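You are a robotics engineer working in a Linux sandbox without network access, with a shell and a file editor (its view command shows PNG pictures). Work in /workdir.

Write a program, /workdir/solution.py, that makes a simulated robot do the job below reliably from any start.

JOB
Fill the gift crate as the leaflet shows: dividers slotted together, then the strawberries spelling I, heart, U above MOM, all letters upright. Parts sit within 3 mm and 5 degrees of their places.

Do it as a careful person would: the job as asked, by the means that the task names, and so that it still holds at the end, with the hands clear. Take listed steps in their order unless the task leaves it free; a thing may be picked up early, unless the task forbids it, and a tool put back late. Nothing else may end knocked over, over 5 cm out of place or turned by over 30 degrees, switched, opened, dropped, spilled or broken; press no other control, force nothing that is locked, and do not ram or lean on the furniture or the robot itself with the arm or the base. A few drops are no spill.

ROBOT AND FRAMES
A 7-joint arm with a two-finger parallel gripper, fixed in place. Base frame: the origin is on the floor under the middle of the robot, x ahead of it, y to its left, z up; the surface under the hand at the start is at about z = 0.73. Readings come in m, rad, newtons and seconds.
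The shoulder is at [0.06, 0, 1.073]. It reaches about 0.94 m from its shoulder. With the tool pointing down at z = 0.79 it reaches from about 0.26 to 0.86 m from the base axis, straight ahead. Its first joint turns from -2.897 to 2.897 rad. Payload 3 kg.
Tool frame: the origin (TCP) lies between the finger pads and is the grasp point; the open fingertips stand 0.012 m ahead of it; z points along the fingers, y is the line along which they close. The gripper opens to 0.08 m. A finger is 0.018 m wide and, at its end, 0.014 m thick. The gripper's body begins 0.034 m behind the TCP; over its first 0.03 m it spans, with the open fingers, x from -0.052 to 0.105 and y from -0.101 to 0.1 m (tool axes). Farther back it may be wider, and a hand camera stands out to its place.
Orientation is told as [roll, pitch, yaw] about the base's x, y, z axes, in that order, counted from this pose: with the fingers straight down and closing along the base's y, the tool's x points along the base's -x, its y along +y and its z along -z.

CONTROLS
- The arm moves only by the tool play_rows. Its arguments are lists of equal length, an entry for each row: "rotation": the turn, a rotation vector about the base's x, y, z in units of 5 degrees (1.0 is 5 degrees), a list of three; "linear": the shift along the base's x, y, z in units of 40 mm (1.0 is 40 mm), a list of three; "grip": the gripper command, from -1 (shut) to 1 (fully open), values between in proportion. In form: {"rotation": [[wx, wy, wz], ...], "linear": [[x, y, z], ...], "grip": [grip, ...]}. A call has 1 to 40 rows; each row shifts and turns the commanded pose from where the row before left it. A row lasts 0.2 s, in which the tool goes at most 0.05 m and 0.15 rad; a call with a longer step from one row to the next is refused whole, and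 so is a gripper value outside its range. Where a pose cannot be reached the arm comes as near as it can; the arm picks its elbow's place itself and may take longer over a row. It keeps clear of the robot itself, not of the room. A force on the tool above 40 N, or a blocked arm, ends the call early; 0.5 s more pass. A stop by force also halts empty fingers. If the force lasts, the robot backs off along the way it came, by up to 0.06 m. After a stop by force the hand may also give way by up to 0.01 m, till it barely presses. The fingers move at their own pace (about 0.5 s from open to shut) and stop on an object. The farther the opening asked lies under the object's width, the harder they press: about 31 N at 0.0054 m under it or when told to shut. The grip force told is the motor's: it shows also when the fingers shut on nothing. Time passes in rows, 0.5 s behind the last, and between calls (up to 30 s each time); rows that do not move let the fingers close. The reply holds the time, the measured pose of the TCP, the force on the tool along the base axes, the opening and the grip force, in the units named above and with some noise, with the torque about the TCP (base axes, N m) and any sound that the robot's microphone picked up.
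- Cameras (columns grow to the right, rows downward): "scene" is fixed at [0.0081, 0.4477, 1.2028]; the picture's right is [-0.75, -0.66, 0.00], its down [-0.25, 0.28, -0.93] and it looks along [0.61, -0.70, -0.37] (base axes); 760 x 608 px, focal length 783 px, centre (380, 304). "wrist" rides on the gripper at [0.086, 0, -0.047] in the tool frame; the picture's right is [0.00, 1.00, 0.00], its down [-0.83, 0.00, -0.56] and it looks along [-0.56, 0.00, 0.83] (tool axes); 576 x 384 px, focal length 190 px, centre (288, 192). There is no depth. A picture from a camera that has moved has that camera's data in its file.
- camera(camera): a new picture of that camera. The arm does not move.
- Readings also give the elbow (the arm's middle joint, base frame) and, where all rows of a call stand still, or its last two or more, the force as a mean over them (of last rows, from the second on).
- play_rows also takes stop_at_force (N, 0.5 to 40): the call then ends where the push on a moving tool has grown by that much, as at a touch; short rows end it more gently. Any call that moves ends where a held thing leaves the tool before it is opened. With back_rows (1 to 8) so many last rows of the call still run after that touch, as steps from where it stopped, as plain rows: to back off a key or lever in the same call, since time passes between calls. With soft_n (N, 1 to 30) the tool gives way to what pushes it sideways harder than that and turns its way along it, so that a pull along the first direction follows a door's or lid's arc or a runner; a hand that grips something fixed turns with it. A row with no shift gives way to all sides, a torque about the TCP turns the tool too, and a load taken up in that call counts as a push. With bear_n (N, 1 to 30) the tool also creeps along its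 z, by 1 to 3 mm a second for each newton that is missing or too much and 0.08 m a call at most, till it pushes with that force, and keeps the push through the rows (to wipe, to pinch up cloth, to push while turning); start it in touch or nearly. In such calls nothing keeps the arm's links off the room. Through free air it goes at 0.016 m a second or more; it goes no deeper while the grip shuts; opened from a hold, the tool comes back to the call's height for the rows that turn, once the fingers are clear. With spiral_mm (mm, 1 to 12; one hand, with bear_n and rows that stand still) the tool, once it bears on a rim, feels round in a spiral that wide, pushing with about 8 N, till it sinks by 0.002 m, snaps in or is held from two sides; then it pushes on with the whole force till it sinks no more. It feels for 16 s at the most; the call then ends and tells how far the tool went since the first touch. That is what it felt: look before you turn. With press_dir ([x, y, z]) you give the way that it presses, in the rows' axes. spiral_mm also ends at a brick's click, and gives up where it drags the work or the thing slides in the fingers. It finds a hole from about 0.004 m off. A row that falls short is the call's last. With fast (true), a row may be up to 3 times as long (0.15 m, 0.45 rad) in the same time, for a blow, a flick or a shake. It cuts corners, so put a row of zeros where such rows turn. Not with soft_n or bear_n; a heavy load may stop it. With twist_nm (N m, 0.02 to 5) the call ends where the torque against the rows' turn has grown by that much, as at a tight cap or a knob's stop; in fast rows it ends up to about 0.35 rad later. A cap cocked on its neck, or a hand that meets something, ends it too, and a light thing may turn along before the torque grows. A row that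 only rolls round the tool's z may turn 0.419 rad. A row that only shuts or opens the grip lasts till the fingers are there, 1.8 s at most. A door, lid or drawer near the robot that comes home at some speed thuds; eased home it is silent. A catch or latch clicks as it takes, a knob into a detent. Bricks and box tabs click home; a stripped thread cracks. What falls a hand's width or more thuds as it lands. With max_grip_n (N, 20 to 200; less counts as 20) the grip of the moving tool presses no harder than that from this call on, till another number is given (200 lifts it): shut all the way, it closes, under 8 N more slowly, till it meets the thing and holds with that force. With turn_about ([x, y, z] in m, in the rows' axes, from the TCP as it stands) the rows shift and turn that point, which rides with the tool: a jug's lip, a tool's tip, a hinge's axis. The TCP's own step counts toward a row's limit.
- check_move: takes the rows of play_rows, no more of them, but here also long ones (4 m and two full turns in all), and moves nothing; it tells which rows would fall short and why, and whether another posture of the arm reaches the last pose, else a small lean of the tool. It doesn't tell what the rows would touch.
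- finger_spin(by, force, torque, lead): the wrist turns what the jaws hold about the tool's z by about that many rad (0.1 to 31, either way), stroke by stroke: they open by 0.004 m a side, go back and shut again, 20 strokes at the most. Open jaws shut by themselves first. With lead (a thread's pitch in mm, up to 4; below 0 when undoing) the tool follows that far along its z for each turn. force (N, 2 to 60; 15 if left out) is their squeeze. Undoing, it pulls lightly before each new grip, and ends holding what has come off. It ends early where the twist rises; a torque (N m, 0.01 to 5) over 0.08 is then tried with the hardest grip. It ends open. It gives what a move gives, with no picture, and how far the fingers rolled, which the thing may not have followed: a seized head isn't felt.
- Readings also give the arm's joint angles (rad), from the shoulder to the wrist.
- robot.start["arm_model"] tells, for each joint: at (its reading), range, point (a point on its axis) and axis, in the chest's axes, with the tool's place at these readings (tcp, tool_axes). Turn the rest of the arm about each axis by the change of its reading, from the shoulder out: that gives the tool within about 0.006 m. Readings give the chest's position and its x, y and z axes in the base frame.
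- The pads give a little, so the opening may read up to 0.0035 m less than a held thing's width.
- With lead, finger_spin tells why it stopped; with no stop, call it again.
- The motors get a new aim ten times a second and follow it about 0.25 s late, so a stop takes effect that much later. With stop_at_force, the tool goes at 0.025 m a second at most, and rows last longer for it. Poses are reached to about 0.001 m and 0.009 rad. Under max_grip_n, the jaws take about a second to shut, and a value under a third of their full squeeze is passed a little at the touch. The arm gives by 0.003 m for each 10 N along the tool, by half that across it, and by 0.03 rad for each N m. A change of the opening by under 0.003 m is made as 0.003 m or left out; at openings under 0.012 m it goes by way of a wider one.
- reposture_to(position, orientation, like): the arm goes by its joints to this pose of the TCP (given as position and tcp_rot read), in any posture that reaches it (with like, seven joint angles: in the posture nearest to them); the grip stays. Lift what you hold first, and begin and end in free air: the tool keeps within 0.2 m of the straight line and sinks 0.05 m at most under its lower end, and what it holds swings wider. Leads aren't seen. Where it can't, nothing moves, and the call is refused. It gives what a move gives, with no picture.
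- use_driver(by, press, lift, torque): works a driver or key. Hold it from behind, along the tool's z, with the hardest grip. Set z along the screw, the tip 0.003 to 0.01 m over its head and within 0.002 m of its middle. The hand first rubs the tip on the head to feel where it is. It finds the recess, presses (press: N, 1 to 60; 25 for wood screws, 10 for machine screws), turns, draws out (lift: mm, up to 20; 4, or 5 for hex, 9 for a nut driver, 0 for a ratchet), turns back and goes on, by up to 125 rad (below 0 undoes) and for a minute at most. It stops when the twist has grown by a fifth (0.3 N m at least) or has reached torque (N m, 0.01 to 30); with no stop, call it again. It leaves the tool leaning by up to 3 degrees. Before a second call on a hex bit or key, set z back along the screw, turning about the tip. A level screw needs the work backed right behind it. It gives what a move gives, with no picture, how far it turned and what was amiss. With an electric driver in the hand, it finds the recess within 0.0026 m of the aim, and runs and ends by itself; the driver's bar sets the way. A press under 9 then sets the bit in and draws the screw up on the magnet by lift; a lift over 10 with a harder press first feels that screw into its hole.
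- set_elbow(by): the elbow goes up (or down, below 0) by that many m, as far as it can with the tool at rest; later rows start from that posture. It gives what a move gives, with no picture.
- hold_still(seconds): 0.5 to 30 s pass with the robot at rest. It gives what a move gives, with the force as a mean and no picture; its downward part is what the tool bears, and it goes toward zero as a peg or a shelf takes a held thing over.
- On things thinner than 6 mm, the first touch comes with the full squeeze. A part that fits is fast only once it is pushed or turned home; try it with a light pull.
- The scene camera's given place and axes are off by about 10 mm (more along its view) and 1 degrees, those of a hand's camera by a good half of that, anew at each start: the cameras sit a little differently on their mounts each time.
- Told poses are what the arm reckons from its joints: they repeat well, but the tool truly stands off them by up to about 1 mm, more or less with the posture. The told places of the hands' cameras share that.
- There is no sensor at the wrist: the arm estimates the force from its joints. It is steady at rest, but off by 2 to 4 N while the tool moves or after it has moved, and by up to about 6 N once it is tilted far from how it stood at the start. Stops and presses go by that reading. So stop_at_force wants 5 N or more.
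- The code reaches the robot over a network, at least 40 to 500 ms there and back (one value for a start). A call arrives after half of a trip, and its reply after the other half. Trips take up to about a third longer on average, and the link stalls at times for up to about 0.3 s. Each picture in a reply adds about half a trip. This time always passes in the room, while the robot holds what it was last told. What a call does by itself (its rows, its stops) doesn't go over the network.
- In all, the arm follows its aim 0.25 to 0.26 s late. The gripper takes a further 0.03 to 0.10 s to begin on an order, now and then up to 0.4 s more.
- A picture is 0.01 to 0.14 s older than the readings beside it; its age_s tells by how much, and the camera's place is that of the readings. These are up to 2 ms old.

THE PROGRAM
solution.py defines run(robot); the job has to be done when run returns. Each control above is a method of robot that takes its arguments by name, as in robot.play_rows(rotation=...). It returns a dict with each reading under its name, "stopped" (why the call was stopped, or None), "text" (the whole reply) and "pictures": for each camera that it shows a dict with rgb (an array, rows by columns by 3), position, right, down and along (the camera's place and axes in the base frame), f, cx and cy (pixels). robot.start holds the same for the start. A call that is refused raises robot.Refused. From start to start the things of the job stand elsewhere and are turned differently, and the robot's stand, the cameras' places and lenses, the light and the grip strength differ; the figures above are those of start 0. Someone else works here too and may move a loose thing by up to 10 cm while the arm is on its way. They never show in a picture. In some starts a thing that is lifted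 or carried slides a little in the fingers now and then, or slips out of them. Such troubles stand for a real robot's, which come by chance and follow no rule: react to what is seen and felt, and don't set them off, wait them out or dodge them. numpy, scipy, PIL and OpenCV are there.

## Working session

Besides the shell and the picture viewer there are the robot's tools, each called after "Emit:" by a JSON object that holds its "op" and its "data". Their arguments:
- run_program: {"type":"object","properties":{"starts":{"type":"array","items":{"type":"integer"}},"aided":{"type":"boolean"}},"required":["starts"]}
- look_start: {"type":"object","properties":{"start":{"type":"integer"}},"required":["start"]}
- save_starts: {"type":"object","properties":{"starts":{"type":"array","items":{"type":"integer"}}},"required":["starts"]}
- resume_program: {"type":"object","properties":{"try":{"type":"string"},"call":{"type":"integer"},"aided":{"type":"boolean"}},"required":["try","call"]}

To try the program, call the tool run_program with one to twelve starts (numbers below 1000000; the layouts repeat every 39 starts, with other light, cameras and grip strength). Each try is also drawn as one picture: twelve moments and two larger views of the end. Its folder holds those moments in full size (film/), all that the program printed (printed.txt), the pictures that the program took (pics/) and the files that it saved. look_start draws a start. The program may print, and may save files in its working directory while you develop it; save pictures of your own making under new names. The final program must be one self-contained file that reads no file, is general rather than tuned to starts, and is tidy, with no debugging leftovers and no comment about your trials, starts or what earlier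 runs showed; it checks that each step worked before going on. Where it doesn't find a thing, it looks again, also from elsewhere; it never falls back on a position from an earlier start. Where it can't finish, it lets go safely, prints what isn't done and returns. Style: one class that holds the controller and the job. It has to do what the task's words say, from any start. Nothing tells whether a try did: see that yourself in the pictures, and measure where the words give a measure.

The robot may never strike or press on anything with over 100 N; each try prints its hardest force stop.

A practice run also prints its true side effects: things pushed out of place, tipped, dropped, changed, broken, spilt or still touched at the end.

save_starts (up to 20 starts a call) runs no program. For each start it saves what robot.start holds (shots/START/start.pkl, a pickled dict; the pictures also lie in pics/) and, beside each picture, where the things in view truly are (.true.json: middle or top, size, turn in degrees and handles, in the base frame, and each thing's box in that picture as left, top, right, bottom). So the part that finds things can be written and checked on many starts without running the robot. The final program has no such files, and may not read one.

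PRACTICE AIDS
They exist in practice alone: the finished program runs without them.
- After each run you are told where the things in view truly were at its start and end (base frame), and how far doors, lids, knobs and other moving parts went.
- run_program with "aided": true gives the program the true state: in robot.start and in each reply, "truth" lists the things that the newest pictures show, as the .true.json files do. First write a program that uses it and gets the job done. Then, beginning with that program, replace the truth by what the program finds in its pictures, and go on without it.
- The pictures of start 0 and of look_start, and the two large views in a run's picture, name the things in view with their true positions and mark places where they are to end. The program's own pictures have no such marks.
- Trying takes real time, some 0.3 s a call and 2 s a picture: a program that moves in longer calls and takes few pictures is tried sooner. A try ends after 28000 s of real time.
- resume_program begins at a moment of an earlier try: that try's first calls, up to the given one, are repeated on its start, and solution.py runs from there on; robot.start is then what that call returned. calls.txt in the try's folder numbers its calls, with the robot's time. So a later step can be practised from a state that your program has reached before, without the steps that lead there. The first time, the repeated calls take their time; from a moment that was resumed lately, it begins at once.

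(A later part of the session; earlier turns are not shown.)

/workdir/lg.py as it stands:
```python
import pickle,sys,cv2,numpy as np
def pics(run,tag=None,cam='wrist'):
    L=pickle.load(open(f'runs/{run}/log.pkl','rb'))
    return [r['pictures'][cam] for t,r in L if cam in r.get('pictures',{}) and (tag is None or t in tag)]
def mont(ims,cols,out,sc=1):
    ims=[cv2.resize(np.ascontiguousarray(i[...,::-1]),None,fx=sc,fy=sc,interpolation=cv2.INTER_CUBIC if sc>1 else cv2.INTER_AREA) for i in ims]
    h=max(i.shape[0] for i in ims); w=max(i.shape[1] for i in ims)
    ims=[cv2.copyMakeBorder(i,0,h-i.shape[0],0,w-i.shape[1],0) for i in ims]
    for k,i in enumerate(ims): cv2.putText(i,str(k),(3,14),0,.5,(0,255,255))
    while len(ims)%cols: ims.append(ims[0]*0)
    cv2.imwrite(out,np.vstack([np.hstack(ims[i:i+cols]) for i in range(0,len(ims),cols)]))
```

Emit:
{"op": "run_program", "data": {"starts": [1,2,7,9,12,14,16,21,29,33], "aided": true}}

```text
start 1: the program ran to its end; ended at 47 s after 37 calls; force stops 0; side effects: none; picture: runs/006_start1/film.png
truly, at the start (base frame, m): gift crate middle [0.626, -0.089, 0.745], turned -158.0 degrees; long divider middle [0.663, 0.213, 0.75], turned -62.0 degrees; short divider middle [0.592, 0.175, 0.75], turned -62.0 degrees; short divider middle [0.627, 0.194, 0.75], turned -62.0 degrees; white letter strawberry middle [0.519, -0.255, 0.749], turned -64.0 degrees; red heart strawberry middle [0.515, -0.346, 0.749], turned -124.0 degrees; pink letter strawberry middle [0.683, -0.286, 0.752], turned -82.0 degrees; brown letter strawberry middle [0.69, -0.382, 0.753], turned -4.0 degrees; beige letter strawberry middle [0.614, -0.439, 0.753], turned 88.0 degrees; brown letter strawberry middle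 [0.605, -0.27, 0.753], turned -25.0 degrees; divider rack middle [0.627, 0.194, 0.738], turned -62.0 degrees
truly, at the end (base frame, m): gift crate middle [0.626, -0.089, 0.745], turned -158.0 degrees; long divider middle [0.663, 0.213, 0.75], turned -62.0 degrees; short divider middle [0.592, 0.175, 0.75], turned -62.0 degrees; short divider middle [0.627, 0.194, 0.75], turned -62.0 degrees; white letter strawberry middle [0.519, -0.255, 0.749], turned -64.0 degrees; red heart strawberry middle [0.515, -0.346, 0.749], turned -124.0 degrees; pink letter strawberry middle [0.683, -0.286, 0.752], turned -82.0 degrees; brown letter strawberry middle [0.69, -0.382, 0.753], turned -4.0 degrees; beige letter strawberry middle [0.614, -0.439, 0.753], turned 88.0 degrees; brown letter strawberry middle [0.605, -0.27, 0.753], turned -25.0 degrees; baking tray middle [0.642, -0.357, 0.735], turned -90.0 degrees; crate leaflet middle [0.92, -0.042, 0.863], turned -91.0 degrees

start 2: the program ran to its end; ended at 60 s after 37 calls; force stops 0; side effects: none; picture: runs/006_start2/film.png
truly, at the start (base frame, m): gift crate middle [0.571, 0.357, 0.745], turned 45.0 degrees; long divider middle [0.436, 0.57, 0.75], turned -45.0 degrees; short divider middle [0.379, 0.513, 0.75], turned -45.0 degrees; short divider middle [0.407, 0.542, 0.75], turned -45.0 degrees; white letter strawberry middle [0.8, 0.131, 0.753], turned -32.0 degrees; red heart strawberry middle [0.604, 0.191, 0.749], turned 33.0 degrees; pink letter strawberry middle [0.759, 0.287, 0.752], turned -38.0 degrees; brown letter strawberry middle [0.808, 0.236, 0.753], turned -58.0 degrees; beige letter strawberry middle [0.856, 0.187, 0.753], turned -24.0 degrees; brown letter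 strawberry middle [0.698, 0.24, 0.753], turned 126.0 degrees
truly, at the end (base frame, m): gift crate middle [0.571, 0.357, 0.745], turned 45.0 degrees; long divider middle [0.436, 0.57, 0.75], turned -45.0 degrees; short divider middle [0.379, 0.513, 0.75], turned -45.0 degrees; short divider middle [0.407, 0.542, 0.75], turned -45.0 degrees; white letter strawberry middle [0.8, 0.131, 0.753], turned -32.0 degrees; red heart strawberry middle [0.604, 0.191, 0.749], turned 33.0 degrees; pink letter strawberry middle [0.759, 0.287, 0.752], turned -38.0 degrees; brown letter strawberry middle [0.808, 0.236, 0.753], turned -58.0 degrees; beige letter strawberry middle [0.856, 0.187, 0.753], turned -24.0 degrees; brown letter strawberry middle [0.698, 0.24, 0.753], turned 126.0 degrees; baking tray middle [0.778, 0.207, 0.735], turned -46.0 degrees

start 7: the program ran to its end; ended at 44 s after 37 calls; force stops 0; side effects: none; picture: runs/006_start7/film.png
truly, at the start (base frame, m): gift crate middle [0.571, -0.027, 0.745], turned -119.0 degrees; long divider middle [0.665, 0.207, 0.75], turned -94.0 degrees; short divider middle [0.585, 0.213, 0.75], turned -94.0 degrees; short divider middle [0.625, 0.21, 0.75], turned -94.0 degrees; white letter strawberry middle [0.512, -0.27, 0.749], turned 25.0 degrees; red heart strawberry middle [0.597, -0.226, 0.753], turned -110.0 degrees; pink letter strawberry middle [0.678, -0.225, 0.752], turned -82.0 degrees; brown letter strawberry middle [0.688, -0.375, 0.753], turned 44.0 degrees; beige letter strawberry middle [0.569, -0.385, 0.753], turned 149.0 degrees; brown letter strawberry middle [0.598, -0.295, 0.753], turned -85.0 degrees; divider rack middle [0.625, 0.21, 0.738], turned -94.0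 degrees
truly, at the end (base frame, m): gift crate middle [0.571, -0.027, 0.745], turned -119.0 degrees; long divider middle [0.665, 0.207, 0.75], turned -94.0 degrees; short divider middle [0.585, 0.213, 0.75], turned -94.0 degrees; short divider middle [0.625, 0.21, 0.75], turned -94.0 degrees; white letter strawberry middle [0.512, -0.27, 0.749], turned 25.0 degrees; red heart strawberry middle [0.597, -0.226, 0.753], turned -110.0 degrees; pink letter strawberry middle [0.678, -0.225, 0.752], turned -82.0 degrees; brown letter strawberry middle [0.688, -0.375, 0.753], turned 44.0 degrees; beige letter strawberry middle [0.569, -0.385, 0.753], turned 149.0 degrees; brown letter strawberry middle [0.598, -0.295, 0.753], turned -85.0 degrees; baking tray middle [0.636, -0.295, 0.735], turned -90.0 degrees

start 9: the program ran to its end; ended at 57 s after 37 calls; force stops 0; side effects: none; picture: runs/006_start9/film.png
truly, at the start (base frame, m): gift crate middle [0.621, -0.14, 0.745], turned -88.0 degrees; long divider middle [0.67, 0.097, 0.75], turned -95.0 degrees; short divider middle [0.59, 0.104, 0.75], turned -95.0 degrees; short divider middle [0.63, 0.1, 0.75], turned -95.0 degrees; white letter strawberry middle [0.615, -0.472, 0.753], turned -71.0 degrees; red heart strawberry middle [0.6, -0.387, 0.753], turned 20.0 degrees; pink letter strawberry middle [0.682, -0.325, 0.752], turned -77.0 degrees; brown letter strawberry middle [0.688, -0.396, 0.753], turned -97.0 degrees; beige letter strawberry middle [0.695, -0.464, 0.753], turned -63.0 degrees; brown letter strawberry middle [0.518, -0.392, 0.749], turned -177.0 degrees; divider rack middle [0.63, 0.1, 0.738], turned -95.0 degrees; baking tray middle [0.647, -0.399,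 0.735], turned -85.0 degrees
truly, at the end (base frame, m): gift crate middle [0.621, -0.14, 0.745], turned -88.0 degrees; long divider middle [0.67, 0.097, 0.75], turned -95.0 degrees; short divider middle [0.59, 0.104, 0.75], turned -95.0 degrees; short divider middle [0.63, 0.1, 0.75], turned -95.0 degrees; white letter strawberry middle [0.615, -0.472, 0.753], turned -71.0 degrees; red heart strawberry middle [0.6, -0.387, 0.753], turned 20.0 degrees; pink letter strawberry middle [0.682, -0.325, 0.752], turned -77.0 degrees; brown letter strawberry middle [0.688, -0.396, 0.753], turned -97.0 degrees; beige letter strawberry middle [0.695, -0.464, 0.753], turned -63.0 degrees; brown letter strawberry middle [0.518, -0.392, 0.749], turned -177.0 degrees; baking tray middle [0.647, -0.399, 0.735], turned -85.0 degrees; crate leaflet middle [0.913, -0.127, 0.863], turned -88.0 degrees

start 12: the program ran to its end; ended at 58 s after 37 calls; force stops 0; side effects: none; picture: runs/006_start12/film.png
truly, at the start (base frame, m): gift crate middle [0.558, -0.181, 0.745], turned -99.0 degrees; long divider middle [0.668, 0.048, 0.75], turned -98.0 degrees; short divider middle [0.589, 0.059, 0.75], turned -98.0 degrees; short divider middle [0.628, 0.054, 0.75], turned -98.0 degrees; white letter strawberry middle [0.606, -0.497, 0.753], turned -80.0 degrees; red heart strawberry middle [0.616, -0.358, 0.753], turned -114.0 degrees; pink letter strawberry middle [0.712, -0.365, 0.752], turned 7.0 degrees; brown letter strawberry middle [0.691, -0.433, 0.753], turned -106.0 degrees; beige letter strawberry middle [0.695, -0.525, 0.753], turned -143.0 degrees; brown letter strawberry middle [0.611, -0.427, 0.753], turned -89.0 degrees; divider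 rack middle [0.628, 0.054, 0.738], turned -98.0 degrees; baking tray middle [0.65, -0.43, 0.735], turned -94.0 degrees
truly, at the end (base frame, m): gift crate middle [0.558, -0.181, 0.745], turned -99.0 degrees; long divider middle [0.668, 0.048, 0.75], turned -98.0 degrees; short divider middle [0.589, 0.059, 0.75], turned -98.0 degrees; short divider middle [0.628, 0.054, 0.75], turned -98.0 degrees; white letter strawberry middle [0.606, -0.497, 0.753], turned -80.0 degrees; red heart strawberry middle [0.616, -0.358, 0.753], turned -114.0 degrees; pink letter strawberry middle [0.712, -0.365, 0.752], turned 7.0 degrees; brown letter strawberry middle [0.691, -0.433, 0.753], turned -106.0 degrees; beige letter strawberry middle [0.695, -0.525, 0.753], turned -143.0 degrees; brown letter strawberry middle [0.611, -0.427, 0.753], turned -89.0 degrees; baking tray middle [0.65, -0.43, 0.735], turned -94.0 degrees; crate leaflet middle [0.899, -0.206, 0.863], turned -86.0 degrees

start 14: the program ran to its end; ended at 52 s after 37 calls; force stops 0; side effects: none; picture: runs/006_start14/film.png
truly, at the start (base frame, m): gift crate middle [0.715, -0.168, 0.745], turned 4.0 degrees; long divider middle [0.761, 0.095, 0.75], turned -90.0 degrees; short divider middle [0.681, 0.095, 0.75], turned -90.0 degrees; short divider middle [0.721, 0.095, 0.75], turned -90.0 degrees; white letter strawberry middle [0.697, -0.465, 0.753], turned -76.0 degrees; red heart strawberry middle [0.696, -0.365, 0.753], turned 2.0 degrees; pink letter strawberry middle [0.778, -0.325, 0.752], turned -82.0 degrees; brown letter strawberry middle [0.777, -0.395, 0.753], turned -102.0 degrees; beige letter strawberry middle [0.777, -0.464, 0.753], turned -68.0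 degrees; brown letter strawberry middle [0.617, -0.328, 0.749], turned -56.0 degrees
truly, at the end (base frame, m): gift crate middle [0.715, -0.168, 0.745], turned 4.0 degrees; long divider middle [0.761, 0.095, 0.75], turned -90.0 degrees; short divider middle [0.681, 0.095, 0.75], turned -90.0 degrees; short divider middle [0.721, 0.095, 0.75], turned -90.0 degrees; white letter strawberry middle [0.697, -0.465, 0.753], turned -76.0 degrees; red heart strawberry middle [0.696, -0.365, 0.753], turned 2.0 degrees; pink letter strawberry middle [0.778, -0.325, 0.752], turned -82.0 degrees; brown letter strawberry middle [0.777, -0.395, 0.753], turned -102.0 degrees; beige letter strawberry middle [0.777, -0.464, 0.753], turned -68.0 degrees; brown letter strawberry middle [0.617, -0.328, 0.749], turned -56.0 degrees; baking tray middle [0.736, -0.395, 0.735], turned -90.0 degrees

start 16: the program ran to its end; ended at 61 s after 37 calls; force stops 0; side effects: none; picture: runs/006_start16/film.png
truly, at the start (base frame, m): gift crate middle [0.525, 0.4, 0.745], turned -167.0 degrees; long divider middle [0.395, 0.612, 0.75], turned -51.0 degrees; short divider middle [0.333, 0.563, 0.75], turned -51.0 degrees; short divider middle [0.364, 0.587, 0.75], turned -51.0 degrees; white letter strawberry middle [0.736, 0.147, 0.753], turned -49.0 degrees; red heart strawberry middle [0.656, 0.153, 0.75], turned -42.0 degrees; pink letter strawberry middle [0.709, 0.32, 0.752], turned -37.0 degrees; brown letter strawberry middle [0.759, 0.27, 0.753], turned -57.0 degrees; beige letter strawberry middle [0.807, 0.221, 0.753], turned -23.0 degrees; brown letter strawberry middle [0.603, 0.207, 0.749], turned 15.0 degrees; baking tray middle [0.729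, 0.241, 0.735], turned -45.0 degrees
truly, at the end (base frame, m): gift crate middle [0.525, 0.4, 0.745], turned -167.0 degrees; long divider middle [0.395, 0.612, 0.75], turned -51.0 degrees; short divider middle [0.333, 0.563, 0.75], turned -51.0 degrees; short divider middle [0.364, 0.587, 0.75], turned -51.0 degrees; white letter strawberry middle [0.736, 0.147, 0.753], turned -49.0 degrees; red heart strawberry middle [0.656, 0.153, 0.75], turned -42.0 degrees; pink letter strawberry middle [0.709, 0.32, 0.752], turned -37.0 degrees; brown letter strawberry middle [0.759, 0.27, 0.753], turned -57.0 degrees; beige letter strawberry middle [0.807, 0.221, 0.753], turned -23.0 degrees; brown letter strawberry middle [0.603, 0.207, 0.749], turned 15.0 degrees; baking tray middle [0.729, 0.241, 0.735], turned -45.0 degrees; crate leaflet middle [0.751, 0.583, 0.863], turned -51.0 degrees

start 21: the program ran to its end; ended at 49 s after 37 calls; force stops 0; side effects: none; picture: runs/006_start21/film.png
truly, at the start (base frame, m): gift crate middle [0.741, 0.025, 0.745], turned -7.0 degrees; long divider middle [0.811, 0.256, 0.75], turned -80.0 degrees; short divider middle [0.733, 0.242, 0.75], turned -80.0 degrees; short divider middle [0.772, 0.249, 0.75], turned -80.0 degrees; white letter strawberry middle [0.754, -0.292, 0.753], turned -80.0 degrees; red heart strawberry middle [0.663, -0.184, 0.749], turned -10.0 degrees; pink letter strawberry middle [0.844, -0.159, 0.752], turned -86.0 degrees; brown letter strawberry middle [0.839, -0.229, 0.753], turned -106.0 degrees; beige letter strawberry middle [0.834, -0.298, 0.753], turned -72.0 degrees; brown letter strawberry middle [0.759, -0.222, 0.753], turned -89.0 degrees; divider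 rack middle [0.772, 0.249, 0.738], turned -80.0 degrees
truly, at the end (base frame, m): gift crate middle [0.741, 0.025, 0.745], turned -7.0 degrees; long divider middle [0.811, 0.256, 0.75], turned -80.0 degrees; short divider middle [0.733, 0.242, 0.75], turned -80.0 degrees; short divider middle [0.772, 0.249, 0.75], turned -80.0 degrees; white letter strawberry middle [0.754, -0.292, 0.753], turned -80.0 degrees; red heart strawberry middle [0.663, -0.184, 0.749], turned -10.0 degrees; pink letter strawberry middle [0.844, -0.159, 0.752], turned -86.0 degrees; brown letter strawberry middle [0.839, -0.229, 0.753], turned -106.0 degrees; beige letter strawberry middle [0.834, -0.298, 0.753], turned -72.0 degrees; brown letter strawberry middle [0.759, -0.222, 0.753], turned -89.0 degrees; baking tray middle [0.797, -0.225, 0.735], turned -94.0 degrees; crate leaflet middle [1.051, 0.033, 0.863], turned -98.0 degrees

start 29: the program ran to its end; ended at 55 s after 37 calls; force stops 0; side effects: none; picture: runs/006_start29/film.png
truly, at the start (base frame, m): gift crate middle [0.532, 0.474, 0.745], turned 141.0 degrees; long divider middle [0.398, 0.691, 0.75], turned -22.0 degrees; short divider middle [0.369, 0.617, 0.75], turned -22.0 degrees; short divider middle [0.383, 0.654, 0.75], turned -22.0 degrees; white letter strawberry middle [0.77, 0.228, 0.753], turned -136.0 degrees; red heart strawberry middle [0.688, 0.298, 0.753], turned -65.0 degrees; pink letter strawberry middle [0.731, 0.371, 0.752], turned 35.0 degrees; brown letter strawberry middle [0.794, 0.306, 0.753], turned -57.0 degrees; beige letter strawberry middle [0.843, 0.257, 0.753], turned -23.0 degrees; brown letter strawberry middle [0.684, 0.193, 0.75], turned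 133.0 degrees
truly, at the end (base frame, m): gift crate middle [0.532, 0.474, 0.745], turned 141.0 degrees; long divider middle [0.398, 0.691, 0.75], turned -22.0 degrees; short divider middle [0.369, 0.617, 0.75], turned -22.0 degrees; short divider middle [0.383, 0.654, 0.75], turned -22.0 degrees; white letter strawberry middle [0.77, 0.228, 0.753], turned -136.0 degrees; red heart strawberry middle [0.688, 0.298, 0.753], turned -65.0 degrees; pink letter strawberry middle [0.731, 0.371, 0.752], turned 35.0 degrees; brown letter strawberry middle [0.794, 0.306, 0.753], turned -57.0 degrees; beige letter strawberry middle [0.843, 0.257, 0.753], turned -23.0 degrees; brown letter strawberry middle [0.684, 0.193, 0.75], turned 133.0 degrees; baking tray middle [0.764, 0.277, 0.735], turned -45.0 degrees; crate leaflet middle [0.718, 0.641, 0.863], turned -42.0 degrees

start 33: the program ran to its end; ended at 55 s after 37 calls; force stops 0; side effects: none; picture: runs/006_start33/film.png
truly, at the start (base frame, m): gift crate middle [0.599, 0.338, 0.745], turned -50.0 degrees; long divider middle [0.462, 0.549, 0.75], turned -41.0 degrees; short divider middle [0.41, 0.488, 0.75], turned -41.0 degrees; short divider middle [0.436, 0.519, 0.75], turned -41.0 degrees; white letter strawberry middle [0.833, 0.112, 0.753], turned -27.0 degrees; red heart strawberry middle [0.717, 0.223, 0.753], turned 71.0 degrees; pink letter strawberry middle [0.78, 0.264, 0.752], turned -33.0 degrees; brown letter strawberry middle [0.833, 0.218, 0.753], turned -53.0 degrees; beige letter strawberry middle [0.885, 0.172, 0.753], turned -19.0 degrees; brown letter strawberry middle [0.714, 0.089, 0.749], turned 112.0 degrees; divider rack middle [0.436, 0.519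, 0.738], turned -41.0 degrees
truly, at the end (base frame, m): gift crate middle [0.599, 0.338, 0.745], turned -50.0 degrees; long divider middle [0.462, 0.549, 0.75], turned -41.0 degrees; short divider middle [0.41, 0.488, 0.75], turned -41.0 degrees; short divider middle [0.436, 0.519, 0.75], turned -41.0 degrees; white letter strawberry middle [0.833, 0.112, 0.753], turned -27.0 degrees; red heart strawberry middle [0.717, 0.223, 0.753], turned 71.0 degrees; pink letter strawberry middle [0.78, 0.264, 0.752], turned -33.0 degrees; brown letter strawberry middle [0.833, 0.218, 0.753], turned -53.0 degrees; beige letter strawberry middle [0.885, 0.172, 0.753], turned -19.0 degrees; brown letter strawberry middle [0.714, 0.089, 0.749], turned 112.0 degrees; baking tray middle [0.806, 0.187, 0.735], turned -41.0 degrees; crate leaflet middle [0.83, 0.505, 0.863], turned -47.0 degrees
```

```bash
cd /workdir; python3 -c "
from lg import *
R=['006_start%d'%i for i in (1,2,7,9,12,14,16,21,29,33)]
mont([pics(r,['survey'])[0]['rgb'][:300] for r in R[:9]]+[pics(r,['berries'])[0]['rgb'][:300] for r in R[:9]],3,'v/a.png',1.1)
"; python3 - <<'E'
import pickle,numpy as np
for i in (1,2,7,9,12,14,16,21,29,33):
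    L=pickle.load(open(f'/workdir/runs/006_start{i}/log.pkl','rb'))
    print(i,[ (r['joint angles'][2],r['joint angles'][6]) for t,r in L if t=='go'][:8])
E
```

```text
1 [(-0.086, -0.016), (-0.07, -0.044), (-0.342, 1.339), (-0.52, 0.864), (-0.028, -0.372), (0.213, -1.431), (-0.084, -0.056), (0.094, 0.037)]
2 [(0.091, 0.017), (0.052, 0.024), (-0.232, 1.422), (-0.335, 0.909), (0.112, -0.344), (0.354, -1.346), (0.038, 0.017), (0.195, 0.082)]
7 [(-0.206, 0.009), (-0.169, -0.075), (-0.407, 1.302), (-0.731, 0.92), (-0.124, -0.377), (0.124, -1.489), (-0.194, -0.129), (-0.058, -0.016)]
9 [(-0.506, -0.079), (-0.393, -0.22), (-0.634, 1.141), (-0.628, 0.485), (-0.347, -0.506), (-0.052, -1.606), (-0.36, -0.248), (-0.272, -0.084)]
12 [(-0.545, 0.002), (-0.428, -0.225), (-0.656, 1.114), (-0.712, 0.517), (-0.377, -0.49), (-0.08, -1.623), (-0.384, -0.264), (-0.288, -0.084)]
14 [(0.284, 0.086), (0.222, 0.12), (-0.072, 1.524), (-0.147, 0.965), (0.243, -0.316), (0.487, -1.276), (0.183, 0.113), (0.353, 0.161)]
16 [(0.284, 0.068), (0.232, 0.136), (-0.07, 1.527), (-0.218, 1.086), (0.251, -0.276), (0.473, -1.258), (0.185, 0.12), (0.351, 0.148)]
21 [(-0.005, 0.0), (-0.003, 0.002), (-0.286, 1.396), (-0.311, 0.768), (0.04, -0.394), (0.286, -1.395), (-0.005, -0.002), (0.086, 0.04)]
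29 [(0.225, 0.07), (0.188, 0.103), (-0.106, 1.504), (-0.178, 0.965), (0.213, -0.325), (0.454, -1.299), (0.168, 0.099), (0.288, 0.127)]
33 [(-0.213, -0.056), (-0.204, -0.112), (-0.471, 1.269), (-0.476, 0.628), (-0.147, -0.442), (0.129, -1.485), (-0.168, -0.106), (-0.066, -0.024)]
```

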